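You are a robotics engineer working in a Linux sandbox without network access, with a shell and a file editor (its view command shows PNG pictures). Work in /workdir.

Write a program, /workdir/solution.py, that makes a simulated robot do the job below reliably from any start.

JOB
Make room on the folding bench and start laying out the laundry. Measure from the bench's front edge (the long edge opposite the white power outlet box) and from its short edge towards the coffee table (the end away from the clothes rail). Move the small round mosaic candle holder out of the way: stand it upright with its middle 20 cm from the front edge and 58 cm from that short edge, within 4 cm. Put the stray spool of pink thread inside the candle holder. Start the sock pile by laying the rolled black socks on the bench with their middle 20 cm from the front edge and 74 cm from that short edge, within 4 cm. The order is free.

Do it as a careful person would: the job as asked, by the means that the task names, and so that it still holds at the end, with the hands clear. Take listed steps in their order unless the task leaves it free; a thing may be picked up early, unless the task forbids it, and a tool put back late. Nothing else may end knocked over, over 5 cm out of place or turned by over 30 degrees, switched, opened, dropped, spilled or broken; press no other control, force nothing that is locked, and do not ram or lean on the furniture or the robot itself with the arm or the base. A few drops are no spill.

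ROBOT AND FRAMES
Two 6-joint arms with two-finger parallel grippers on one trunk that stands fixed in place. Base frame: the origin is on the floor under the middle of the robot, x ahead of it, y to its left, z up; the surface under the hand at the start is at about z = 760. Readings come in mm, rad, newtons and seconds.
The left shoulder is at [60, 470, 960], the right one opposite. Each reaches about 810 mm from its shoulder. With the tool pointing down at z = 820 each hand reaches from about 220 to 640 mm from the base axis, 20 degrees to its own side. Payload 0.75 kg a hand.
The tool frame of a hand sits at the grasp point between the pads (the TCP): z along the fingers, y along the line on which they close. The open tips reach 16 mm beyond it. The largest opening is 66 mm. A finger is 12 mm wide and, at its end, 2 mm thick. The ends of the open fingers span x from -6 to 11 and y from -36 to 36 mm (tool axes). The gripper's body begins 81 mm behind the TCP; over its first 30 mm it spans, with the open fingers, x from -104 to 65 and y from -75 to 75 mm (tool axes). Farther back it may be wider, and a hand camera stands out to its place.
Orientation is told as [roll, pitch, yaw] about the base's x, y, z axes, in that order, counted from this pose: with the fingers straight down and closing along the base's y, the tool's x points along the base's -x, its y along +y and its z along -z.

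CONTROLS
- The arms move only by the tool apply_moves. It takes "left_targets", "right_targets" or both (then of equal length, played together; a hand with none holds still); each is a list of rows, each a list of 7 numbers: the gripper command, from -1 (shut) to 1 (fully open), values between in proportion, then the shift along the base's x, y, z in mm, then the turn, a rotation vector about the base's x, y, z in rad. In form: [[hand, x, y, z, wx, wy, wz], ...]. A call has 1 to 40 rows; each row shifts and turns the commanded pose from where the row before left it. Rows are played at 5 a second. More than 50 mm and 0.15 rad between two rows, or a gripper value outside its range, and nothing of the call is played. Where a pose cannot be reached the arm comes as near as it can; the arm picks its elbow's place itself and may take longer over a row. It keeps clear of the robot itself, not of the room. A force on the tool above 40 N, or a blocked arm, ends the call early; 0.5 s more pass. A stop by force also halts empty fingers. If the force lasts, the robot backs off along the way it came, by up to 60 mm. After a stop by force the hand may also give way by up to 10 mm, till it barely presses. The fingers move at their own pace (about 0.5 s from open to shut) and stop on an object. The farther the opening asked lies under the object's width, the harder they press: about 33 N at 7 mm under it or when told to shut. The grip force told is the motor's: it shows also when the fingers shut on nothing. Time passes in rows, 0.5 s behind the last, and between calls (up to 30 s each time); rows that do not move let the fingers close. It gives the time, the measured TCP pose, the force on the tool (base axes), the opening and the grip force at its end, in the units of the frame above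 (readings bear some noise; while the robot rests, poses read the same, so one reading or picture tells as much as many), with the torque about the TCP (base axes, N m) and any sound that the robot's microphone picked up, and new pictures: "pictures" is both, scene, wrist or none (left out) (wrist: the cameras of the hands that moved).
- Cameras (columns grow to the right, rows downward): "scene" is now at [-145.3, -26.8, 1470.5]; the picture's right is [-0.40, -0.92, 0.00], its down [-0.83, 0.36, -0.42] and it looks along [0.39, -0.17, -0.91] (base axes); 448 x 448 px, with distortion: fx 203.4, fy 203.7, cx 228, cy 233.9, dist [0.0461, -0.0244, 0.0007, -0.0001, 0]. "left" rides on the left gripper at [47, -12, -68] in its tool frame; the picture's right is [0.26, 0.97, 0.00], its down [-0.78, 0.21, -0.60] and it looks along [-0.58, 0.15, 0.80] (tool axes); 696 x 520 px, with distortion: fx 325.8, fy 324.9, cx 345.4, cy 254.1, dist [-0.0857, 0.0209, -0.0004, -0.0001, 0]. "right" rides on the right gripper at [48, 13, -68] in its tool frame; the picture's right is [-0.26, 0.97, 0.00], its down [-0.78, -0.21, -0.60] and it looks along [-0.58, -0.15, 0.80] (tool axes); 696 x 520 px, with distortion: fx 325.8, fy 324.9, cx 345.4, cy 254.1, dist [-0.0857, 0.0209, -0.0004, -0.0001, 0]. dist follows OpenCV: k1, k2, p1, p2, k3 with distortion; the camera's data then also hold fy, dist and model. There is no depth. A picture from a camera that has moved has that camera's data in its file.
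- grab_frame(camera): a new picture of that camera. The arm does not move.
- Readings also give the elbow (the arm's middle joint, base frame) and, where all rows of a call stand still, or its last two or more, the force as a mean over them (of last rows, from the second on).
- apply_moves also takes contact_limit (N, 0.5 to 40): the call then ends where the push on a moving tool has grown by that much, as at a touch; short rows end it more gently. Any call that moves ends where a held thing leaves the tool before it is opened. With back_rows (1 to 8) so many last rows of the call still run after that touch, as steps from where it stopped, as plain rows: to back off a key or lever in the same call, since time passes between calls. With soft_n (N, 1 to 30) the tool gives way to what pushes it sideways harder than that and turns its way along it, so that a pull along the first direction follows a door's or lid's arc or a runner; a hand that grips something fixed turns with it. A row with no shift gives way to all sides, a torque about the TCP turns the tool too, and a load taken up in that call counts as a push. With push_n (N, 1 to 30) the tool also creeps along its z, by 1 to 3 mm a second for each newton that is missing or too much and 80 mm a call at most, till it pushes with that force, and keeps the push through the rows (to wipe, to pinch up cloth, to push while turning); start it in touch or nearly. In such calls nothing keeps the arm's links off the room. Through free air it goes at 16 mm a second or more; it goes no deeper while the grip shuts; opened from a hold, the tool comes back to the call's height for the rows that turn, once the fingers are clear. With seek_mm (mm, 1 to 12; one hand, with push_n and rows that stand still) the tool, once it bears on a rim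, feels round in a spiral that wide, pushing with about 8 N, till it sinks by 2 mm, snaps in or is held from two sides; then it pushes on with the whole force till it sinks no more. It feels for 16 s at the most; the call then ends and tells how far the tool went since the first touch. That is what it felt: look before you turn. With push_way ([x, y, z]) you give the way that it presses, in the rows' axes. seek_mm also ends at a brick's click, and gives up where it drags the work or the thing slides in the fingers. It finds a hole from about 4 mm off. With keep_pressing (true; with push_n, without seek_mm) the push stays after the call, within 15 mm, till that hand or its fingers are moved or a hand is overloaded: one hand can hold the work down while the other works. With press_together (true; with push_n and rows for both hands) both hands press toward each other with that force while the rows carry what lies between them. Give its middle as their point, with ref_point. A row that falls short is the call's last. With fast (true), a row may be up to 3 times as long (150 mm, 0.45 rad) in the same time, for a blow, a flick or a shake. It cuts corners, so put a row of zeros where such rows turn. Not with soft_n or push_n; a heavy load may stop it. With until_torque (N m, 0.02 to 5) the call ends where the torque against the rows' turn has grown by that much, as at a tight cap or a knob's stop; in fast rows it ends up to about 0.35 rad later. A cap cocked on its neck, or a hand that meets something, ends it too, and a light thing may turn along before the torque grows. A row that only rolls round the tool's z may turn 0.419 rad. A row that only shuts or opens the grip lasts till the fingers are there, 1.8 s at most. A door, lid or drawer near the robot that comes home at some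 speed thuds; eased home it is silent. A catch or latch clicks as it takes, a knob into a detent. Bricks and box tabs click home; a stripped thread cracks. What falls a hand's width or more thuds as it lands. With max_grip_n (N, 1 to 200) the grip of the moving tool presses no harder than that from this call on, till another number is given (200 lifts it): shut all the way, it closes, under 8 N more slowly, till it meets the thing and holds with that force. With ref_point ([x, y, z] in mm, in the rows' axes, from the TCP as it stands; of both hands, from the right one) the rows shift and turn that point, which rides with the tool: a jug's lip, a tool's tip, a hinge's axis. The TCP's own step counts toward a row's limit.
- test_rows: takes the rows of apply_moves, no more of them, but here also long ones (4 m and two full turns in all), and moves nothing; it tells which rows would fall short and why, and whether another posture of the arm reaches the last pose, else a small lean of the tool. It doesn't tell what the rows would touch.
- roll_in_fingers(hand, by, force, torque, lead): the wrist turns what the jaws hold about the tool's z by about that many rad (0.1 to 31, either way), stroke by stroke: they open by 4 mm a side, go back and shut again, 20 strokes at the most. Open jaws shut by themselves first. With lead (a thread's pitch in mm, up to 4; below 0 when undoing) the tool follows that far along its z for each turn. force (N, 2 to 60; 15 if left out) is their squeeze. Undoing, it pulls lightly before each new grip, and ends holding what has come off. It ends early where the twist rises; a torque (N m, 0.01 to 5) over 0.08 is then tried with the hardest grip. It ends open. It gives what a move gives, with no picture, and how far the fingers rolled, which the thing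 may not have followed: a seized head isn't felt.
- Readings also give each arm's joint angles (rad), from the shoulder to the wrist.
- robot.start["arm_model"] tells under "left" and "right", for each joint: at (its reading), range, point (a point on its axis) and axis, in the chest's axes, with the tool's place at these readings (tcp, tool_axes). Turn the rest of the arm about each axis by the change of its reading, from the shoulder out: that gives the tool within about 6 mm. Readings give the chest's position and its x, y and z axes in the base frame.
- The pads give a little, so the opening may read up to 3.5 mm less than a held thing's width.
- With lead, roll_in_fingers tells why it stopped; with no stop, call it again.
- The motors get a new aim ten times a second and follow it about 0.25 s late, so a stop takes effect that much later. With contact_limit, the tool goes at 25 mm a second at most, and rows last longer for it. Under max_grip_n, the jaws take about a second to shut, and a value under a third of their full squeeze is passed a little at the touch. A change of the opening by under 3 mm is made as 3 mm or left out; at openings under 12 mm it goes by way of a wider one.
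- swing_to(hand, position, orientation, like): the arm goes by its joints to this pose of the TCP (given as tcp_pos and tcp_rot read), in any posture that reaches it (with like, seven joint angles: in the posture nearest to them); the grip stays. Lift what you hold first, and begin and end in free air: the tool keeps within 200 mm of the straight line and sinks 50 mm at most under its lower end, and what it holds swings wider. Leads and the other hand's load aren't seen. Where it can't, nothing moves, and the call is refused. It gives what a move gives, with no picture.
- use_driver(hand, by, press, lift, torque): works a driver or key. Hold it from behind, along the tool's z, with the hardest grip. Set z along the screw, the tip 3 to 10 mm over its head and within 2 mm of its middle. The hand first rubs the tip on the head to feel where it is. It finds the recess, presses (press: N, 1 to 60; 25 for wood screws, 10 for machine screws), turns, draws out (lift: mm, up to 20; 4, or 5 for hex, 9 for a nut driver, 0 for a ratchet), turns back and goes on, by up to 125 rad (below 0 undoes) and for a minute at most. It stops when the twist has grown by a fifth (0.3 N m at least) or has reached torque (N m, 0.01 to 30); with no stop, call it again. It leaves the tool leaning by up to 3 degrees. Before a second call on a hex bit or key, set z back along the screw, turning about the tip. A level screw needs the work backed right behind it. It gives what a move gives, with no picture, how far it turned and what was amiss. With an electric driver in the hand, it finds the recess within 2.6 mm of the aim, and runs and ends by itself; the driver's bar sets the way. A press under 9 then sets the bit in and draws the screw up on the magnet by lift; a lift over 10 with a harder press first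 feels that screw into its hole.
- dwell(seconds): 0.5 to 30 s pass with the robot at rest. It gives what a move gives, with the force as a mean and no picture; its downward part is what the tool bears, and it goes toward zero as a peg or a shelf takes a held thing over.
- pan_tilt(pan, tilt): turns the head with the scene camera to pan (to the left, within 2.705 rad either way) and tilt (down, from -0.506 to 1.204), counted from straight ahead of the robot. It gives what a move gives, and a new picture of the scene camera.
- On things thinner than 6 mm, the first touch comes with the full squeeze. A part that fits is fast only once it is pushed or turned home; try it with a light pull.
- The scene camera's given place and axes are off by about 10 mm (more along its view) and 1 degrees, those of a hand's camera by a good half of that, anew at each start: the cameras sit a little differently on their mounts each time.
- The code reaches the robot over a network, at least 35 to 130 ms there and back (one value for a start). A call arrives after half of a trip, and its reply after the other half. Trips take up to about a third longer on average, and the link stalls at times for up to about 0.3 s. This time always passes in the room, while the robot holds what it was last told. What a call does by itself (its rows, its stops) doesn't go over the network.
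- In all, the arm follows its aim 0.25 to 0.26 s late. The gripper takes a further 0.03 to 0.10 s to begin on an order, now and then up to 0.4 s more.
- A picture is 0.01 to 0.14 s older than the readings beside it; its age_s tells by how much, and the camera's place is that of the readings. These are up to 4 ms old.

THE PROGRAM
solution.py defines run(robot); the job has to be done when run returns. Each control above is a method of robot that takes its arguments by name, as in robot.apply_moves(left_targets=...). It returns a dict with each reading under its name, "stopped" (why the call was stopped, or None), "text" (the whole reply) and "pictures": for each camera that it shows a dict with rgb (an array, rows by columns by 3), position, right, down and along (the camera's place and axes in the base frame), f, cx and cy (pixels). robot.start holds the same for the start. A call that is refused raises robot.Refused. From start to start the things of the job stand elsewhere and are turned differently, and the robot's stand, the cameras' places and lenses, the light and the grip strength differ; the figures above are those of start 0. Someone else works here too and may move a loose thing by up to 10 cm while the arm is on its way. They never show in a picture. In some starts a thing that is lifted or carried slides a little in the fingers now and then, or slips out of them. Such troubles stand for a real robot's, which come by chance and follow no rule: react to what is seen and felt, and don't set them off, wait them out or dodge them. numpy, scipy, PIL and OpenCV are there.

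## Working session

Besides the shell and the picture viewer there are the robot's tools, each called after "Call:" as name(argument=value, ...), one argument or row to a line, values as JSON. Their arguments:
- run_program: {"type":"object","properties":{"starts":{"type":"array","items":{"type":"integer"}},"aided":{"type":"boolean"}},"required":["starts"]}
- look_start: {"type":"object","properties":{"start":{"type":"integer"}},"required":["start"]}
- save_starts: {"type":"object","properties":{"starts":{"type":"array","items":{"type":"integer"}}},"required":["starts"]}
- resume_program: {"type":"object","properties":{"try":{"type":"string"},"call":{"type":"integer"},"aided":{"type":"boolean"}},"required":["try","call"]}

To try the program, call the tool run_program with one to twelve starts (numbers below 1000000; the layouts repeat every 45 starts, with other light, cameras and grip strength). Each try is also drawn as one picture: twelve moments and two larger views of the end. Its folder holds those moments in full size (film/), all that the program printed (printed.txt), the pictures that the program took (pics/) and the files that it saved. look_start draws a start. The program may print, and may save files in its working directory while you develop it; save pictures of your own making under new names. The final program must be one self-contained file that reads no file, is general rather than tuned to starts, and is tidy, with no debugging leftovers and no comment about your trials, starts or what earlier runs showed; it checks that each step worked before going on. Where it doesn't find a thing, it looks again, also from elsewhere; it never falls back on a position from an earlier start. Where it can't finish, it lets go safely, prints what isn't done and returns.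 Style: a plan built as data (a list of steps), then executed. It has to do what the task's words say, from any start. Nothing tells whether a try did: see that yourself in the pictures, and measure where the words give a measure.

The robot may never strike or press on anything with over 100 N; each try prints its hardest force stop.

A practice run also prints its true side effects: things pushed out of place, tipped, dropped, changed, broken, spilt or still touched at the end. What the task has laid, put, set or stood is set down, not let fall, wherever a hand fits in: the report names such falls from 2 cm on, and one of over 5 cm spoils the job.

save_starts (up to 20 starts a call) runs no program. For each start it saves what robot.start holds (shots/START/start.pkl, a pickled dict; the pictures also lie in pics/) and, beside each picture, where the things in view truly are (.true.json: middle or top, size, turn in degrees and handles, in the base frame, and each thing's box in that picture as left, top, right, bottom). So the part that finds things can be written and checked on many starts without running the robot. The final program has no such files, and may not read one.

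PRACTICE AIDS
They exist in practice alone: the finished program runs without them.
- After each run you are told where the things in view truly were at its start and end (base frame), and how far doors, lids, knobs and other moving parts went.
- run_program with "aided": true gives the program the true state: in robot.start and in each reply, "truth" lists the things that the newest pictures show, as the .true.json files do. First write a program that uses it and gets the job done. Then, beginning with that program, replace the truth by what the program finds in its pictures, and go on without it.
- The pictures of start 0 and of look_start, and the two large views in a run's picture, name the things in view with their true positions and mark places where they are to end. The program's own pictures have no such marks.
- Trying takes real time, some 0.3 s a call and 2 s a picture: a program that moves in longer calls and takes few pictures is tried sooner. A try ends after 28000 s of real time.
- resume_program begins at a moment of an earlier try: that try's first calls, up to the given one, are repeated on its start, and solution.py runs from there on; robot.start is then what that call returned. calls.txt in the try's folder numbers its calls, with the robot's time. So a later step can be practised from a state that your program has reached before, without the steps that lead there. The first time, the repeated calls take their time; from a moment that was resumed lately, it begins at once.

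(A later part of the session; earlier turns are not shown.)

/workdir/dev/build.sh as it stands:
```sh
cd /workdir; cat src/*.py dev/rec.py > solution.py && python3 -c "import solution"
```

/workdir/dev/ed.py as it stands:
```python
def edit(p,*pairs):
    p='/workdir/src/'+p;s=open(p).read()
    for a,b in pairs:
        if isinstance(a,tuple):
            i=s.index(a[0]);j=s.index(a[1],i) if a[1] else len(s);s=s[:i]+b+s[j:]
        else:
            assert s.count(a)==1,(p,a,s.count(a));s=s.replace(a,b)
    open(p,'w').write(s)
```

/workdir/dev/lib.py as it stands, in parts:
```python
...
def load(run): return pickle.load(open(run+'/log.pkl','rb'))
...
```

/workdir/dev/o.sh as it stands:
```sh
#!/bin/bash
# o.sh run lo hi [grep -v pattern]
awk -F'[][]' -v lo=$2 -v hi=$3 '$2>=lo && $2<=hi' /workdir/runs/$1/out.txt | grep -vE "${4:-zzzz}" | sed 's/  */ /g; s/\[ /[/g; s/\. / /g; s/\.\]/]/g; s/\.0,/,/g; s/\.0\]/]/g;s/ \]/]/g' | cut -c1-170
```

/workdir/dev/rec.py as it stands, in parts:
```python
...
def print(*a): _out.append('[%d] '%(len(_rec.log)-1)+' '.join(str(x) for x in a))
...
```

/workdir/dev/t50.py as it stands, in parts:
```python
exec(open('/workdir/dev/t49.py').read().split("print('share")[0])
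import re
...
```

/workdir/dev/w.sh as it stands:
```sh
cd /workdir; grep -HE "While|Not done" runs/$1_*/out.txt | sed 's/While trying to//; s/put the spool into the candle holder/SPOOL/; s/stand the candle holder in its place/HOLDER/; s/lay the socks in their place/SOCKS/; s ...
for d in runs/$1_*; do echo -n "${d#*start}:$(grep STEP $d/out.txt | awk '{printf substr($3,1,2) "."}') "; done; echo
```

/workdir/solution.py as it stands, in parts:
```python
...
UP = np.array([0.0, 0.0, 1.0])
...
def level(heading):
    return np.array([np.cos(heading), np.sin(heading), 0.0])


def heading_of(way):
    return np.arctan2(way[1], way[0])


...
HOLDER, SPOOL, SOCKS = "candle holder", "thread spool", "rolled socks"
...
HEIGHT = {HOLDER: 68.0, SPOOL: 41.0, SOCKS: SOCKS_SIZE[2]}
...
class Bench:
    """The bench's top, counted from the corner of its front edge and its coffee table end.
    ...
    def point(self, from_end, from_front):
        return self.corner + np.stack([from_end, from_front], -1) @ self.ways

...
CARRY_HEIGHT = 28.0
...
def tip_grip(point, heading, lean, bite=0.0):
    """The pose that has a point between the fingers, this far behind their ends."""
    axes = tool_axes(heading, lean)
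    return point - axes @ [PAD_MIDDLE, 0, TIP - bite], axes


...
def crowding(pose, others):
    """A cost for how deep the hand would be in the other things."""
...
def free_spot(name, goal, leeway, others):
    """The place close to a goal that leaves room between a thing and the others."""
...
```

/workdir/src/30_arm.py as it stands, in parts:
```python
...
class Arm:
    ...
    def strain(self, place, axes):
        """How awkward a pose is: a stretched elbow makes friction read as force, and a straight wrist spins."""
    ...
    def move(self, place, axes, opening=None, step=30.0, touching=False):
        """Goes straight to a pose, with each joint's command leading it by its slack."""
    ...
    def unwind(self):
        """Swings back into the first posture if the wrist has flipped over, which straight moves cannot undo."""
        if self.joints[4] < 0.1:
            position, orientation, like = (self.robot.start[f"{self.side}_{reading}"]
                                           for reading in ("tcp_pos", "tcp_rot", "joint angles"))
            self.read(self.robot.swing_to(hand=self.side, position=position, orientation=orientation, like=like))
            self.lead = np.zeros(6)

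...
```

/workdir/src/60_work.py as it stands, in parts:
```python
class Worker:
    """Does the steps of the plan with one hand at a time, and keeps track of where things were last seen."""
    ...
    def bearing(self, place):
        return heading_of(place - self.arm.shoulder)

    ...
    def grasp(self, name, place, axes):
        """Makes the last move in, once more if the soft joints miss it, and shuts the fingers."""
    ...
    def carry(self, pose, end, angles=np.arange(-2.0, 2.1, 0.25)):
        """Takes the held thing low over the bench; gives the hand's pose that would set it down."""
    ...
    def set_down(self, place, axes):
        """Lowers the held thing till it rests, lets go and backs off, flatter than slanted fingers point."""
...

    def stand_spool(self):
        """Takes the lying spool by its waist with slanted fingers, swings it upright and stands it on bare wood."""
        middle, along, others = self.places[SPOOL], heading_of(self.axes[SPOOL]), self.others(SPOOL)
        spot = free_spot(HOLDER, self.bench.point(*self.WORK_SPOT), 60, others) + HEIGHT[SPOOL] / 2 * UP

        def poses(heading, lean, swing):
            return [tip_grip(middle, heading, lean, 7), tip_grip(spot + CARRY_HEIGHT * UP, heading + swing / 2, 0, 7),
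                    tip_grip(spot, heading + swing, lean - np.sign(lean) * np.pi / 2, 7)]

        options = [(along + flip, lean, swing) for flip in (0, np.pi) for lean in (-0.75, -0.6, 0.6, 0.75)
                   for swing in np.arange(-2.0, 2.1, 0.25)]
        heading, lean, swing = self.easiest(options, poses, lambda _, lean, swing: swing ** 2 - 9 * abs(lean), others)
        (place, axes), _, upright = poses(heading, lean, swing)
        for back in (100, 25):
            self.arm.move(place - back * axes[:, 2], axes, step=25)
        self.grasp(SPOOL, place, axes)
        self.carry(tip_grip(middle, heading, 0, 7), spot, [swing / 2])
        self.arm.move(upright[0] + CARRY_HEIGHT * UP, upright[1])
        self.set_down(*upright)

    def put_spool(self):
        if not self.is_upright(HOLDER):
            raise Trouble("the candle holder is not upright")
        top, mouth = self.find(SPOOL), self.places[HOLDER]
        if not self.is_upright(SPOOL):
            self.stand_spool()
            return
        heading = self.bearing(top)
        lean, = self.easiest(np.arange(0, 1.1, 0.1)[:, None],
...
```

Call:
run_program(
  starts=[71,72,73,74,75,76,77,78,79,90,91,92],
)

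```text
start 71: the program ran to its end; ended at 128 s after 92 calls; force stops 0; side effects: none; picture: runs/024_start71/film.png
truly, at the start (base frame, mm): mosaic candle holder middle [498.0, -102.0, 794.0], turned -92.0 degrees; front of the bench top [247.0, -247.0, 760.0], turned -135.0 degrees; thread spool middle [414.0, -254.0, 781.0], turned -139.0 degrees; rolled socks middle [234.0, -201.0, 781.0]; washcloth middle [372.0, -497.0, 766.0], its own corners [[381.0, -330.0, 763.0], [207.0, -568.0, 763.0], [240.0, -535.0, 769.0], [474.0, -363.0, 763.0]], 59% lying open
truly, at the end (base frame, mm): mosaic candle holder middle [240.0, -351.0, 794.0], turned -164.0 degrees; front of the bench top [247.0, -247.0, 760.0], turned -135.0 degrees; thread spool middle [243.0, -351.0, 786.0], turned -147.0 degrees; rolled socks middle [342.0, -234.0, 781.0]; washcloth middle [372.0, -497.0, 766.0], its own corners [[381.0, -330.0, 763.0], [207.0, -568.0, 763.0], [240.0, -535.0, 769.0], [474.0, -363.0, 763.0]], 59% lying open

start 72: the program ran to its end; ended at 127 s after 94 calls; force stops 0; side effects: none; picture: runs/024_start72/film.png
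truly, at the start (base frame, mm): mosaic candle holder middle [495.0, 4.0, 794.0], turned 137.0 degrees; front of the bench top [354.0, -141.0, 760.0], turned -135.0 degrees; thread spool middle [526.0, -146.0, 781.0], turned -50.0 degrees; rolled socks middle [340.0, -95.0, 781.0]; washcloth middle [478.0, -391.0, 766.0], its own corners [[487.0, -224.0, 763.0], [313.0, -462.0, 763.0], [346.0, -429.0, 769.0], [580.0, -257.0, 763.0]], 59% lying open
truly, at the end (base frame, mm): mosaic candle holder middle [361.0, -248.0, 794.0], turned 79.0 degrees; front of the bench top [354.0, -141.0, 760.0], turned -135.0 degrees; thread spool middle [350.0, -251.0, 790.0], turned -50.0 degrees; rolled socks middle [473.0, -130.0, 781.0]; washcloth middle [478.0, -391.0, 766.0], its own corners [[487.0, -224.0, 763.0], [313.0, -462.0, 763.0], [346.0, -429.0, 769.0], [580.0, -257.0, 763.0]], 59% lying open

start 73: the program ran to its end; ended at 136 s after 94 calls; force stops 0; side effects: none; picture: runs/024_start73/film.png
truly, at the start (base frame, mm): mosaic candle holder middle [514.0, 32.0, 794.0], turned 168.0 degrees; front of the bench top [354.0, -212.0, 760.0], turned -135.0 degrees; thread spool middle [584.0, -172.0, 781.0], turned -92.0 degrees; rolled socks middle [340.0, -166.0, 781.0]; washcloth middle [478.0, -461.0, 766.0], its own corners [[487.0, -295.0, 763.0], [313.0, -533.0, 763.0], [346.0, -499.0, 769.0], [580.0, -327.0, 763.0]], 59% lying open
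truly, at the end (base frame, mm): mosaic candle holder middle [354.0, -312.0, 794.0], turned -157.0 degrees; front of the bench top [354.0, -212.0, 760.0], turned -135.0 degrees; thread spool middle [356.0, -313.0, 786.0], turned -61.0 degrees; rolled socks middle [465.0, -204.0, 781.0]; washcloth middle [478.0, -461.0, 766.0], its own corners [[487.0, -295.0, 763.0], [313.0, -533.0, 763.0], [346.0, -499.0, 769.0], [580.0, -327.0, 763.0]], 59% lying open

start 74: the program ran to its end; ended at 142 s after 97 calls; force stops 0; side effects: none; picture: runs/024_start74/film.png
truly, at the start (base frame, mm): mosaic candle holder middle [511.0, -2.0, 794.0], turned 81.0 degrees; front of the bench top [283.0, -212.0, 760.0], turned -135.0 degrees; thread spool middle [477.0, -205.0, 781.0], turned -101.0 degrees; rolled socks middle [269.0, -166.0, 781.0]; washcloth middle [407.0, -461.0, 766.0], its own corners [[417.0, -295.0, 763.0], [242.0, -533.0, 763.0], [276.0, -499.0, 769.0], [509.0, -327.0, 763.0]], 59% lying open
truly, at the end (base frame, mm): mosaic candle holder middle [277.0, -314.0, 794.0], turned 140.0 degrees; front of the bench top [283.0, -212.0, 760.0], turned -135.0 degrees; thread spool middle [280.0, -315.0, 786.0], turned -115.0 degrees; rolled socks middle [394.0, -206.0, 781.0]; washcloth middle [407.0, -461.0, 766.0], its own corners [[417.0, -295.0, 763.0], [242.0, -533.0, 763.0], [276.0, -499.0, 769.0], [509.0, -327.0, 763.0]], 59% lying open

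start 75: the program ran to its end; ended at 138 s after 92 calls; force stops 0; side effects: none; picture: runs/024_start75/film.png
truly, at the start (base frame, mm): mosaic candle holder middle [452.0, 88.0, 794.0], turned 72.0 degrees; front of the bench top [318.0, -177.0, 760.0], turned -135.0 degrees; thread spool middle [560.0, -132.0, 781.0], turned -103.0 degrees; rolled socks middle [304.0, -130.0, 781.0]; washcloth middle [443.0, -426.0, 766.0], its own corners [[452.0, -259.0, 763.0], [277.0, -497.0, 763.0], [311.0, -464.0, 769.0], [544.0, -292.0, 763.0]], 59% lying open
truly, at the end (base frame, mm): mosaic candle holder middle [318.0, -272.0, 794.0], turned 126.0 degrees; front of the bench top [318.0, -177.0, 760.0], turned -135.0 degrees; thread spool middle [315.0, -278.0, 786.0], turned -143.0 degrees; rolled socks middle [436.0, -163.0, 781.0]; washcloth middle [443.0, -426.0, 766.0], its own corners [[452.0, -259.0, 763.0], [277.0, -497.0, 763.0], [311.0, -464.0, 769.0], [544.0, -292.0, 763.0]], 59% lying open

start 76: the program ran to its end; ended at 135 s after 92 calls; force stops 0; side effects: none; picture: runs/024_start76/film.png
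truly, at the start (base frame, mm): mosaic candle holder middle [421.0, 42.0, 794.0], turned -23.0 degrees; front of the bench top [283.0, -212.0, 760.0], turned -135.0 degrees; thread spool middle [561.0, -158.0, 781.0], turned -17.0 degrees; rolled socks middle [269.0, -166.0, 781.0]
truly, at the end (base frame, mm): mosaic candle holder middle [285.0, -316.0, 794.0], turned -94.0 degrees; front of the bench top [283.0, -212.0, 760.0], turned -135.0 degrees; thread spool middle [287.0, -318.0, 786.0], turned -61.0 degrees; rolled socks middle [396.0, -205.0, 781.0]; washcloth middle [407.0, -461.0, 766.0], its own corners [[416.0, -295.0, 763.0], [242.0, -533.0, 763.0], [276.0, -499.0, 769.0], [509.0, -328.0, 763.0]], 59% lying open

start 77: the program ran to its end; ended at 123 s after 91 calls; force stops 0; side effects: none; picture: runs/024_start77/film.png
truly, at the start (base frame, mm): mosaic candle holder middle [458.0, -62.0, 794.0], turned 120.0 degrees; front of the bench top [318.0, -177.0, 760.0], turned -135.0 degrees; thread spool middle [503.0, -202.0, 781.0], turned -73.0 degrees; rolled socks middle [304.0, -130.0, 781.0]; washcloth middle [443.0, -426.0, 766.0], its own corners [[452.0, -259.0, 763.0], [277.0, -497.0, 763.0], [311.0, -464.0, 769.0], [544.0, -292.0, 763.0]], 59% lying open
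truly, at the end (base frame, mm): mosaic candle holder middle [307.0, -281.0, 794.0], turned 153.0 degrees; front of the bench top [318.0, -177.0, 760.0], turned -135.0 degrees; thread spool middle [310.0, -274.0, 786.0], turned -74.0 degrees; rolled socks middle [425.0, -173.0, 781.0]; washcloth middle [443.0, -426.0, 766.0], its own corners [[452.0, -259.0, 763.0], [277.0, -497.0, 763.0], [311.0, -464.0, 769.0], [544.0, -292.0, 763.0]], 59% lying open

start 78: the program ran to its end; ended at 146 s after 97 calls; force stops 0; side effects: none; picture: runs/024_start78/film.png
truly, at the start (base frame, mm): mosaic candle holder middle [496.0, 13.0, 794.0], turned -1.0 degrees; front of the bench top [283.0, -212.0, 760.0], turned -135.0 degrees; thread spool middle [581.0, -87.0, 781.0], turned -100.0 degrees; rolled socks middle [269.0, -166.0, 781.0]
truly, at the end (base frame, mm): mosaic candle holder middle [281.0, -320.0, 794.0], turned 26.0 degrees; front of the bench top [283.0, -212.0, 760.0], turned -135.0 degrees; thread spool middle [282.0, -319.0, 786.0], turned -161.0 degrees; rolled socks middle [396.0, -205.0, 781.0]; washcloth middle [407.0, -461.0, 766.0], its own corners [[417.0, -295.0, 763.0], [242.0, -533.0, 763.0], [276.0, -499.0, 769.0], [509.0, -327.0, 763.0]], 59% lying open

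start 79: the program ran to its end; ended at 134 s after 92 calls; force stops 0; side effects: none; picture: runs/024_start79/film.png
truly, at the start (base frame, mm): mosaic candle holder middle [551.0, 22.0, 794.0], turned -103.0 degrees; front of the bench top [354.0, -212.0, 760.0], turned -135.0 degrees; thread spool middle [588.0, -194.0, 781.0], turned 174.0 degrees; rolled socks middle [340.0, -166.0, 781.0]; washcloth middle [478.0, -461.0, 766.0], its own corners [[487.0, -295.0, 763.0], [313.0, -533.0, 763.0], [346.0, -499.0, 769.0], [580.0, -328.0, 763.0]], 59% lying open
truly, at the end (base frame, mm): mosaic candle holder middle [343.0, -318.0, 794.0], turned -42.0 degrees; front of the bench top [354.0, -212.0, 760.0], turned -135.0 degrees; thread spool middle [343.0, -320.0, 786.0], turned 145.0 degrees; rolled socks middle [459.0, -204.0, 781.0]; washcloth middle [478.0, -461.0, 766.0], its own corners [[487.0, -295.0, 763.0], [313.0, -533.0, 763.0], [346.0, -499.0, 769.0], [580.0, -328.0, 763.0]], 59% lying open

start 90: the program ran to its end; ended at 105 s after 72 calls; force stops 0; side effects: none; picture: runs/024_start90/film.png
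truly, at the start (base frame, mm): mosaic candle holder middle [562.0, 15.0, 794.0], turned -37.0 degrees; front of the bench top [318.0, -177.0, 760.0], turned -135.0 degrees; thread spool middle [486.0, -204.0, 781.0], turned -32.0 degrees; rolled socks middle [304.0, -130.0, 781.0]; washcloth middle [443.0, -426.0, 766.0], its own corners [[452.0, -259.0, 763.0], [277.0, -497.0, 763.0], [311.0, -464.0, 769.0], [544.0, -292.0, 763.0]], 59% lying open
truly, at the end (base frame, mm): mosaic candle holder middle [307.0, -279.0, 794.0], turned -119.0 degrees; front of the bench top [318.0, -177.0, 760.0], turned -135.0 degrees; thread spool middle [432.0, -276.0, 776.0], turned -62.0 degrees; rolled socks middle [304.0, -130.0, 781.0]; washcloth middle [443.0, -426.0, 766.0], its own corners [[452.0, -258.0, 762.0], [277.0, -497.0, 763.0], [311.0, -464.0, 769.0], [544.0, -292.0, 763.0]], 58% lying open; t-shirt middle [875.0, -264.0, 765.0], its own corners (two of the hem, then the upper outer ends) [[852.0, 92.0, 762.0], [512.0, -241.0, 762.0], [714.0, -585.0, 761.0], [1214.0, -115.0, 773.0]], the middle of its top edge [1049.0, -430.0, 762.0], 98% lying open

start 91: the program ran to its end; ended at 129 s after 93 calls; force stops 0; side effects: none; picture: runs/024_start91/film.png
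truly, at the start (base frame, mm): mosaic candle holder middle [426.0, 16.0, 794.0], turned 120.0 degrees; front of the bench top [354.0, -141.0, 760.0], turned -135.0 degrees; thread spool middle [524.0, -146.0, 781.0], turned -103.0 degrees; rolled socks middle [340.0, -95.0, 781.0]; washcloth middle [478.0, -391.0, 766.0], its own corners [[487.0, -224.0, 763.0], [313.0, -462.0, 763.0], [346.0, -429.0, 769.0], [580.0, -257.0, 763.0]], 59% lying open
truly, at the end (base frame, mm): mosaic candle holder middle [351.0, -243.0, 794.0], turned 58.0 degrees; front of the bench top [354.0, -141.0, 760.0], turned -135.0 degrees; thread spool middle [351.0, -246.0, 786.0], turned -104.0 degrees; rolled socks middle [464.0, -130.0, 781.0]; washcloth middle [478.0, -391.0, 766.0], its own corners [[487.0, -224.0, 763.0], [313.0, -462.0, 763.0], [346.0, -429.0, 769.0], [580.0, -257.0, 763.0]], 59% lying open

start 92: the program ran to its end; ended at 121 s after 92 calls; force stops 0; side effects: none; picture: runs/024_start92/film.png
truly, at the start (base frame, mm): mosaic candle holder middle [295.0, -71.0, 794.0], turned 104.0 degrees; front of the bench top [283.0, -212.0, 760.0], turned -135.0 degrees; thread spool middle [460.0, -236.0, 781.0], turned 63.0 degrees; rolled socks middle [269.0, -166.0, 781.0]; washcloth middle [407.0, -461.0, 766.0], its own corners [[416.0, -295.0, 763.0], [242.0, -533.0, 763.0], [276.0, -499.0, 769.0], [509.0, -328.0, 763.0]], 59% lying open
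truly, at the end (base frame, mm): mosaic candle holder middle [287.0, -318.0, 794.0], turned 78.0 degrees; front of the bench top [283.0, -212.0, 760.0], turned -135.0 degrees; thread spool middle [287.0, -319.0, 786.0], turned 63.0 degrees; rolled socks middle [404.0, -198.0, 781.0]; washcloth middle [407.0, -461.0, 766.0], its own corners [[416.0, -295.0, 763.0], [242.0, -533.0, 763.0], [276.0, -499.0, 769.0], [509.0, -328.0, 763.0]], 59% lying open
```

```bash
cd /workdir && sh dev/w.sh 024; grep -h OFF runs/024_*/out.txt | awk '{printf $NF " "}'; echo; bash dev/o.sh 024_start90 44 120 "hull|SNAP|note|edge" | head -80
```

```text
start73:[12]  HOLDER: the candle holder is no longer where it was
start74:[40]  SPOOL: the thread spool is no longer where it was
start78:[15]  HOLDER: the candle holder is no longer where it was
start90:[25]  HOLDER: stopped in row 4 (left hand): the held thing left the tool; the commanded pose is now the measured one
start90:[67]  SPOOL: stopped in row 5 (right hand): the held thing left the tool; the commanded pose is now the measured one
start90:[72]  SPOOL: the arm fell short of a place
start90:[72]  SPOOL: a place is out of reach
start90:[72]  SPOOL: a place is out of reach
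start90:[72]  SPOOL: a place is out of reach
start90:[72]  SPOOL: a place is out of reach
start90:[72]  SOCKS: a place is out of reach
start90:[72]  SOCKS: a place is out of reach
start90:[72]  SOCKS: a place is out of reach
start90:[72]  SOCKS: a place is out of reach
start90:[72]  SOCKS: a place is out of reach
start90:[72]  SOCKS: a place is out of reach
start90:[72]  HOLDER: a place is out of reach
start90:[72]  HOLDER: a place is out of reach
start90:[72]  HOLDER: a place is out of reach
start90:[72]  HOLDER: a place is out of reach
start90:[72]  HOLDER: a place is out of reach
start90:[72]  HOLDER: a place is out of reach
start90:[72]  SPOOL: a place is out of reach
start90:[72]  SPOOL: a place is out of reach
start90:[72]  SPOOL: a place is out of reach
start90:[72]  SPOOL: a place is out of reach
start90:[72]  SPOOL: a place is out of reach
start90:[72]  SPOOL: a place is out of reach
start90:[72]  SOCKS: a place is out of reach
start90:[72]  SOCKS: a place is out of reach
start90:[72]  SOCKS: a place is out of reach
start90:[72]  SOCKS: a place is out of reach
start90:[72]  SOCKS: a place is out of reach
start90:[72]  SOCKS: a place is out of reach
start90:[72]  take the hands away: a place is out of reach
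start90:[72]  take the hands away: a place is out of reach
start90:[72]  take the hands away: a place is out of reach
start90:[72] Not done: take the hands away; HOLDER; SPOOL; SOCKS
all done: 11
71:ta.me.ca.se.st.pu.la.ta. 72:ta.me.ca.se.st.pu.la.ta. 73:ta.me.ca.st.st.pu.la.ta. 74:ta.me.ca.se.st.pu.pu.la.ta. 75:ta.me.ca.se.st.pu.la.ta. 76:ta.me.ca.se.st.pu.la.ta. 77:ta.me.ca.se.st.pu.la.ta. 78:ta.me.ca.st.st.pu.la.ta. 79:ta.me.ca.se.st.pu.la.ta. 90:ta.me.ca.se.st.st.pu.pu. 91:ta.me.ca.se.st.pu.la.ta. 92:ta.me.ca.se.st.pu.la.ta. 
1.9 13.2 2.7 14.3 6.0 3.5 5.0 3.2 9.1 2.0 6.7 2.6 3.5 1.7 3.4 1.4 5.8 3.3 7.4 3.9 3.9 3.6 4.5 3.1 4.0 1.0 3.4 1.8 1.1 1.9 3.5 1.5 3.2 0.7 1.4 1.9 4.8 2.5 1.9 3.0 2.8 1.8 2.0 2.9 2.0 
[44] move [333 -290 837] [-0.3 1.4 -2.4] [0 0.01 -0] q [0.93 0.22 2.31 -0.9 0.87 0.75] F [1.8 2.2 5.6] w 3.5
[45] move [333 -290 831] [2 1.9 3.4] [-0 -0 0.01] q [0.93 0.23 2.31 -0.92 0.87 0.76] F [-1.6 -0.9 13.8] w 3.5
[46] move [333 -290 828] [3.1 1.6 6] [-0.01 -0.01 0.01] q [0.93 0.23 2.31 -0.93 0.87 0.78] F [-2.9 -3.1 19.9] w 3.5
[47] move [336 -288 834] [0.1 0.3 0.1] [-0 -0 0] q [0.94 0.23 2.31 -0.93 0.87 0.78] F [0.1 0 9.6] w 3.5
[49] move [321 -280 843] [1.4 3 1.6] [0 -0 0] q [0.99 0.2 2.3 -0.87 0.92 0.75] F [0.2 -3.1 -10.4] w 10.5
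[50] move [295 -261 885] [-1.3 -0.5 -0] [-0 0 0] q [1.1 0.09 2.27 -0.74 1.07 0.67] F [0.7 -1.7 -11.3] w 10.5
[50] easiest [0 0] 0.0
[51] move [313 -282 910] [0.6 -0.3 -0.2] [0 -0.01 0.01] q [0.61 -0.02 2.12 0.05 1.07 0.08] F [-11.4 -6.5 -2.3] w 66.0
[52] seen ('candle holder', ([315., -278., 828]), None) ('thread spool', ([493., -202., 801]), None)
[52] OFF candle holder 4.8
[52] easiest [0 0] 0.0
[53] move [315 -278 910] [-1.2 -1.4 0.4] [-0.01 0 0] q [0.61 0 2.09 0.05 1.1 0.08] F [-11.1 -8.5 -2.6] w 66.0
[54] seen ('candle holder', ([312., -280., 828]), None) ('thread spool', ([491., -202., 801]), None)
[54] STEP put the spool into the candle holder
[54] easiest [0 0] 0.2
[55] move [491 -202 910] [1.2 3.7 6.1] [0.01 -0.01 0] q [0.53 0.58 1.19 0.06 1.41 0.08] F [-19.3 -11.6 -4.1] w 66.0
[56] seen ('thread spool', ([492., -201., 801]), None)
[56] easiest [0] 0.0
[57] move [495 -199 862] [2.6 -1.8 -0.7] [-0 0 -0.01] q [0.52 0.66 1.24 0.06 1.29 0.08] F [-2.3 -0.7 4.4] w 60.0
[58] seen ('thread spool', ([491., -201., 801]), None)
[59] move [494 -199 832] [0.5 0.8 1.9] [0 0 0] q [0.53 0.69 1.29 0.06 1.22 0.08] F [4.7 2.2 5.5] w 48.0
[60] seen ('thread spool', ([490., -201., 801]), None)
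[61] move [493 -199 812] [-0.2 0.8 0.5] [-0 -0 0.01] q [0.53 0.72 1.31 0.06 1.16 0.08] F [3.4 1.6 5.6] w 48.0
[61] GRASP
[62] in hand [3.3 -0.32 10.98]
[62] easiest [0] 0.0
[62] route [439.88 -223.06 801] 28.0
[63] move [492 -199 840] [-3.2 -2 0.5] [-0 0 0] q [0.53 0.66 1.31 0.05 1.22 0.08] F [-1.4 -0.8 -9] w 26.8
[64] move [443 -221 840] [1.5 -0.4 -2.9] [0 -0 0.01] q [0.54 0.51 1.59 0.05 1.08 0.09] F [17.3 9.8 -4.6] w 26.8
[65] move [393 -244 840] [1.5 0.8 -1.2] [-0 0 -0] q [0.56 0.37 1.83 0.05 0.99 0.13] F [15.4 9 -5.4] w 26.8
[66] move [393 -244 900] [-3.1 1.9 -1.3] [-0.01 0 -0] q [0.57 0.26 1.78 0.05 1.16 0.13] F [-0.5 0.5 -10.5] w 26.8
[67] While trying to put the spool into the candle holder: stopped in row 5 (right hand): the held thing left the tool; the commanded pose is now the measured one
[67] easiest [0 0] 0.0
[68] move [312 -280 910] [-0.6 -0.1 -2.3] [-0 0 -0] q [0.61 -0.01 2.11 0.06 1.09 0.09] F [12.2 6.6 -4.2] w 65.8
[69] seen ('candle holder', ([313., -279., 828]), None)
[69] STEP put the spool into the candle holder
[69] easiest [0 0] 0.0
[70] move [340 -310 910] [-1.3 0 0.6] [-0 0 0] q [0.48 0.01 2.08 0.06 1.11 0.08] F [-12.1 -5.1 -3.4] w 65.8
[71] seen ('candle holder', ([313., -279., 828]), None) ('thread spool', ([440., -272., 774]), None, ([0.89, 0.45, 0]))
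[71] easiest [0.47 -0.6 -1] -1.0
[72] While trying to put the spool into the candle holder: the arm fell short of a place
[72] While trying to put the spool into the candle holder: a place is out of reach
[72] While trying to put the spool into the candle holder: a place is out of reach
[72] While trying to put the spool into the candle holder: a place is out of reach
[72] While trying to put the spool into the candle holder: a place is out of reach
[72] While trying to lay the socks in their place: a place is out of reach
[72] While trying to lay the socks in their place: a place is out of reach
[72] While trying to lay the socks in their place: a place is out of reach
[72] While trying to lay the socks in their place: a place is out of reach
[72] While trying to lay the socks in their place: a place is out of reach
[72] While trying to lay the socks in their place: a place is out of reach
[72] While trying to stand the candle holder in its place: a place is out of reach
[72] While trying to stand the candle holder in its place: a place is out of reach
[72] While trying to stand the candle holder in its place: a place is out of reach
[72] While trying to stand the candle holder in its place: a place is out of reach
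[72] While trying to stand the candle holder in its place: a place is out of reach
[72] While trying to stand the candle holder in its place: a place is out of reach
[72] While trying to put the spool into the candle holder: a place is out of reach
[72] While trying to put the spool into the candle holder: a place is out of reach
[72] While trying to put the spool into the candle holder: a place is out of reach
[72] While trying to put the spool into the candle holder: a place is out of reach
[72] While trying to put the spool into the candle holder: a place is out of reach
[72] While trying to put the spool into the candle holder: a place is out of reach
[72] While trying to lay the socks in their place: a place is out of reach
[72] While trying to lay the socks in their place: a place is out of reach
[72] While trying to lay the socks in their place: a place is out of reach
[72] While trying to lay the socks in their place: a place is out of reach
[72] While trying to lay the socks in their place: a place is out of reach
[72] While trying to lay the socks in their place: a place is out of reach
[72] While trying to take the hands away: a place is out of reach
[72] While trying to take the hands away: a place is out of reach
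[72] While trying to take the hands away: a place is out of reach
[72] Not done: take the hands away; stand the candle holder in its place; put the spool into the candle holder; lay the socks in their place
```

View /workdir/runs/024_start90/film.png

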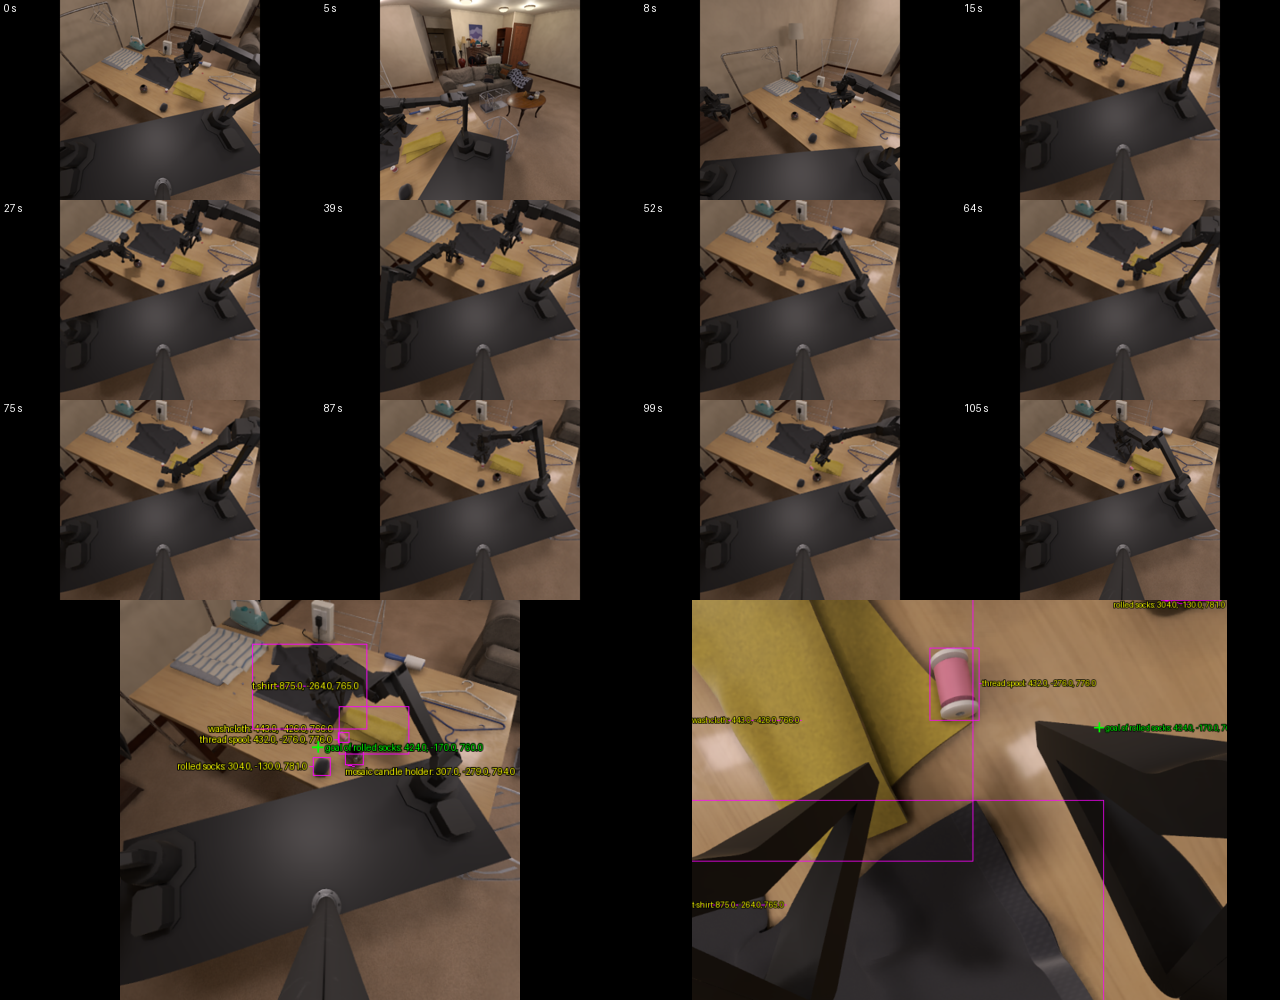

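```bash
cd /workdir && python3 - <<'E'
import pickle
L=pickle.load(open('runs/024_start90/log.pkl','rb'))
print([l for l in L[72][2]['text'].split('\n') if 'right' in l])
E
bash dev/o.sh 024_start90 9 43 "hull|SNAP|note|edge"
```

```text
['right_tcp_pos: [486.2, -254.9, 876.6]', 'right_tcp_rot: [0.016, 0.627, 0.379]', 'right_wrist_force: [-28.8, -13.4, -1.5]', 'right_ft_torque: [0.07, -0.11, -0.04]', 'right_width: 65.8', 'right_grasp_force: 0.1', 'right_joint angles: [0.445, 1.098, 0.0, 0.492, 0.066, 2.178, 0.091]', 'right_elbow: [325.9, -343.0, 1044.1]', 'right hand out of reach, approached as far as the arm can: row 8 (row 8: joint 5 at its end (1 is at the shoulder); short by 5.0 mm and 0.017 rad)', "right joints allow a turn about the tool's z of: [2.967, -3.142]"]
[9] move [382 -57 970] [2.1 -2 8.7] [0 0 0] q [0.9 0.38 1.34 0.01 1.11 -0.01] F [-11.3 -16.2 -3.9] w 66.0
[10] seen ('candle holder', ([546., -3., 828]), None)
[10] STEP stand the candle holder in its place
[10] easiest [61.57 0.6] 1.2
[11] move [502 -46 910] [-1.9 0.7 2.2] [0.01 -0.01 -0] q [0.75 0.58 1.33 0.02 0.63 0.06] F [-14.6 -13.2 0.4] w 66.0
[12] seen ('candle holder', ([574., 21., 828]), None)
[13] move [300 -300 1080] [-0.2 2.2 -13] [-0.01 0.01 0.01] q [0.6 -0.21 1.78 0.05 1.63 0.08] F [9.3 7.2 2.6] w 66.0
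[13] easiest [53.14 0.45] 1.0
[14] move [428 34 930] [8.9 1 9.5] [-0.01 -0 -0.01] q [0.85 0.5 1.32 0.02 0.86 -0.03] F [-13.6 15.1 -2] w 66.0
[15] seen ('candle holder', ([559., 11., 828]), None)
[15] easiest [61.57 0.6] 1.2
[16] move [514 53 910] [-1.4 0.6 1.8] [0 0 -0] q [0.74 0.6 1.29 -0.01 0.64 -0] F [-14.5 13.4 -0.6] w 66.0
[17] seen ('candle holder', ([560., 19., 828]), None) ('thread spool', ([491., -209., 801]), None)
[17] easiest [-0.73 1 0.7] 5.5
[18] move [546 36 879] [-1.9 -0.3 2.7] [-0.02 -0.01 -0.01] q [0.72 0.71 1.24 0.08 0.45 1.5] F [-14.8 13.9 0.7] w 40.0
[19] seen ('candle holder', ([558., 18., 828]), None)
[20] move [558 23 857] [0 0.4 -0.1] [-0.01 -0 0.01] q [0.73 0.82 1.12 0.02 0.47 1.57] F [-18.1 17.8 2] w 15.0
[21] seen ('candle holder', ([557., 18., 828]), None)
[22] move [574 7 829] [2.6 -3.1 1.4] [-0 -0 0] q [0.73 0.98 0.91 0.02 0.53 1.57] F [-22.6 21 1.9] w 15.0
[23] move [574 7 829] [2 -3.2 2.9] [0 0 0] q [0.73 0.97 0.91 0.01 0.53 1.58] F [10.4 -8.1 -7.5] w 15.0
[23] GRASP
[24] easiest [-0.5] 3.3
[24] route [483.77 -12.82 828] 28.0
[25] While trying to stand the candle holder in its place: stopped in row 4 (left hand): the held thing left the tool; the commanded pose is now the measured one
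[26] move [566 11 885] [-2 1.3 -4.6] [0.01 -0 0] q [0.74 0.84 1 0.02 0.57 1.57] F [23.9 -21.2 -3] w 0.0
[27] move [330 450 1060] [-2.2 -2 -23.4] [0.03 -0.01 -0] q [0.1 -0.3 1.96 -0.01 1.45 0.03] F [11 -3.1 2.2] w 66.0
[27] STEP stand the candle holder in its place
[27] easiest [92.67 0.6] 1.5
[28] move [509 -61 910] [3.1 2.2 8.3] [-0 0 0] q [0.71 0.58 1.32 0.05 0.7 0.07] F [-14.2 -14 1] w 66.0
[29] seen ('candle holder', ([601., -6., 828]), None)
[29] easiest [0.71 1 0.82] 16.0
[30] move [577 -22 876] [-0.9 2.8 6.9] [0.01 -0.03 -0.01] q [0.7 0.8 1.16 -0.04 0.4 -1.39] F [-16.8 -12.6 2.9] w 40.0
[31] seen ('candle holder', ([597., -6., 828]), None)
[32] move [589 -8 856] [2.1 -0.1 -0.6] [-0 -0 0] q [0.69 0.93 0.99 0.04 0.45 -1.47] F [-22.5 -17.2 2.7] w 13.0
[33] seen ('candle holder', ([597., -6., 828]), None)
[34] move [609 9 831] [-0.5 2.2 5.2] [0.01 -0 0.01] q [0.69 1.08 0.76 0.04 0.52 -1.47] F [-26.6 -21.1 5.1] w 13.0
[35] move [609 9 831] [-0.4 2.3 5.8] [0.01 -0.01 0.01] q [0.69 1.08 0.76 0.04 0.52 -1.47] F [-12.1 -10 8.4] w 12.8
[35] GRASP
[36] easiest [-1.25] 1.1
[36] route [471.01 -96.35 828] 28.0
[37] move [610 10 863] [-0.7 0.5 8.4] [0.01 -0.01 0] q [0.69 1.02 0.76 0.05 0.56 -1.48] F [25.1 21.1 -7.6] w 3.5
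[38] move [490 -88 863] [-1.9 0.1 -14.2] [0.01 0.03 -0] q [0.82 0.61 1.54 -0.62 0.61 -0.36] F [14.2 14.8 -9.2] w 3.5
[39] move [333 -290 863] [1.3 -0.1 -10.5] [0.01 0.02 -0] q [0.92 0.16 2.3 -0.84 0.9 0.67] F [9.4 11.2 -10.4] w 3.5
[40] move [333 -290 849] [-1.1 -1.5 1.4] [-0 -0 0] q [0.94 0.17 2.32 -0.87 0.9 0.71] F [1.9 2.1 4.5] w 3.5
[41] move [333 -290 846] [-1.3 0.4 -1.1] [-0 0.01 0] q [0.94 0.19 2.31 -0.87 0.89 0.71] F [-8 -8.2 2.6] w 3.5
[42] move [333 -290 843] [-0.7 1.5 -0.3] [0 0.01 0] q [0.93 0.2 2.31 -0.87 0.88 0.72] F [-6.7 -7.7 3] w 3.5
[43] move [333 -290 840] [0.1 1.8 -1.1] [0 0 0] q [0.93 0.21 2.31 -0.89 0.88 0.74] F [1.5 1.9 5.3] w 3.5
```

```bash
cd /workdir && python3 - <<'E'
import sys; sys.path.insert(0,'/workdir/dev')
from ed import edit
edit('60_work.py',(("    def stand_spool(self):","    def put_spool"),'''    def stand_spool(self):
        """Takes the lying spool by its waist with slanted fingers, swings it upright and stands it on bare wood."""
        middle, along, others = self.places[SPOOL], heading_of(self.axes[SPOOL]), self.others(SPOOL)
        spot = free_spot(HOLDER, self.bench.point(*self.WORK_SPOT), 60, others) + HEIGHT[SPOOL] / 2 * UP

        def poses(heading, lean, swing):
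            return [tip_grip(middle + 70 * UP, heading, lean, 7), tip_grip(middle, heading, lean, 7),
                    tip_grip(spot + CARRY_HEIGHT * UP, heading + swing / 2, 0, 7),
                    tip_grip(spot, heading + swing, lean - np.sign(lean) * np.pi / 2, 7)]

        options = [(along + flip, lean, swing) for flip in (0, np.pi) for lean in (-0.75, -0.6, 0.6, 0.75)
                   for swing in np.arange(-2.0, 2.1, 0.25)]
        heading, lean, swing = self.easiest(options, poses, lambda _, lean, swing: swing ** 2 - 9 * abs(lean), others)
        above, (place, axes), _, upright = poses(heading, lean, swing)
        self.arm.move(*above, step=25)
        self.arm.move(place + 20 * UP, axes, step=25)
        self.grasp(SPOOL, place, axes)
        self.carry(tip_grip(middle, heading, 0, 7), spot, [swing / 2])
        self.arm.move(upright[0] + CARRY_HEIGHT * UP, upright[1])
        self.set_down(*upright)

'''))
edit('30_arm.py',('''        """Swings back into the first posture if the wrist has flipped over, which straight moves cannot undo."""
        if self.joints[4] < 0.1:
''','''        """Swings back into the first posture if the elbow or the wrist has straightened, where straight moves fail."""
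        _, _, elbow, _, bend, _ = self.joints
        if elbow < 0.6 or bend < 0.1:
'''))
E
sh dev/build.sh; cat > dev/t62.py <<'E'
import pickle,numpy as np,builtins,sys
sys.path.insert(0,'/workdir')
import solution as S
from solution import *
print=builtins.print; S.print=lambda *a:None
L=pickle.load(open('runs/024_start90/log.pkl','rb'))
class R: start=L[0][2]
w=Worker(R); w.bench=Bench(-240.5,-551.7,np.pi/4)
print(w.arm.limits.T)
class Done(Exception): pass
def easiest(options,poses,cost,others=None):
    s=[cost(*o)+sum(w.arm.strain(*p)+crowding(p,others or {}) for p in poses(*o)) for o in options]
    raise Done(min(s))
w.easiest=easiest
for y in range(60,-560,-100):
    row=[]
    for x in range(240,660,70):
        c=[]
        for h in np.arange(4)*np.pi/4:
            w.places={HOLDER:np.array([311,-283,828.]),SOCKS:np.array([304,-130,783.]),SPOOL:np.array([x,y,774.])}; w.axes={SPOOL:level(h+w.bearing(w.places[SPOOL]))}
            try: w.stand_spool()
            except Done as d: c.append('%2d'%min(99,max(0,d.args[0])))
        row.append(' '.join(c))
    print('%5d'%y,' | '.join(row))
E
python3 dev/t62.py
```

```text
[[-3.05 -1.82  0.03 -3.05 -1.83 -3.05]
 [ 3.05  1.22  3.11  3.05  2.2   3.05]]
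   60 67  0 11 74 |  5  0 43  0 |  2  0 99  0 |  1  5 99  5 |  5 99 99 99 | 99 99 99 99
  -40 25 11  2  3 | 24 13  0  9 | 15  0  0  0 |  4  0 28  0 |  0  0 99  0 |  3 29 99 28
 -140 20 35 20 17 | 23 20 14 21 | 14  8  0  2 | 10  0  0  0 |  5  0 11  0 |  0  0 99  0
 -240 29 45 15 20 | 16 10 15 22 |  0  0  1  0 |  9  0  0  0 |  9  0  0  0 |  3  0 24  0
 -340 10 41  0 19 | 21  0  0 12 |  0  0  0  0 |  0  0  0  0 | 12  0  0  0 |  5  0  2  0
 -440  0  2 20  0 |  0  0  0  0 |  0  0  0  0 |  0  0  0  0 | 15  0  0  0 |  6  0  0  0
 -540  0  0  0  0 |  0  0  0  0 |  0  0  0  0 |  0  0  0  0 | 19  0  0  0 |  6  0  0  0
```

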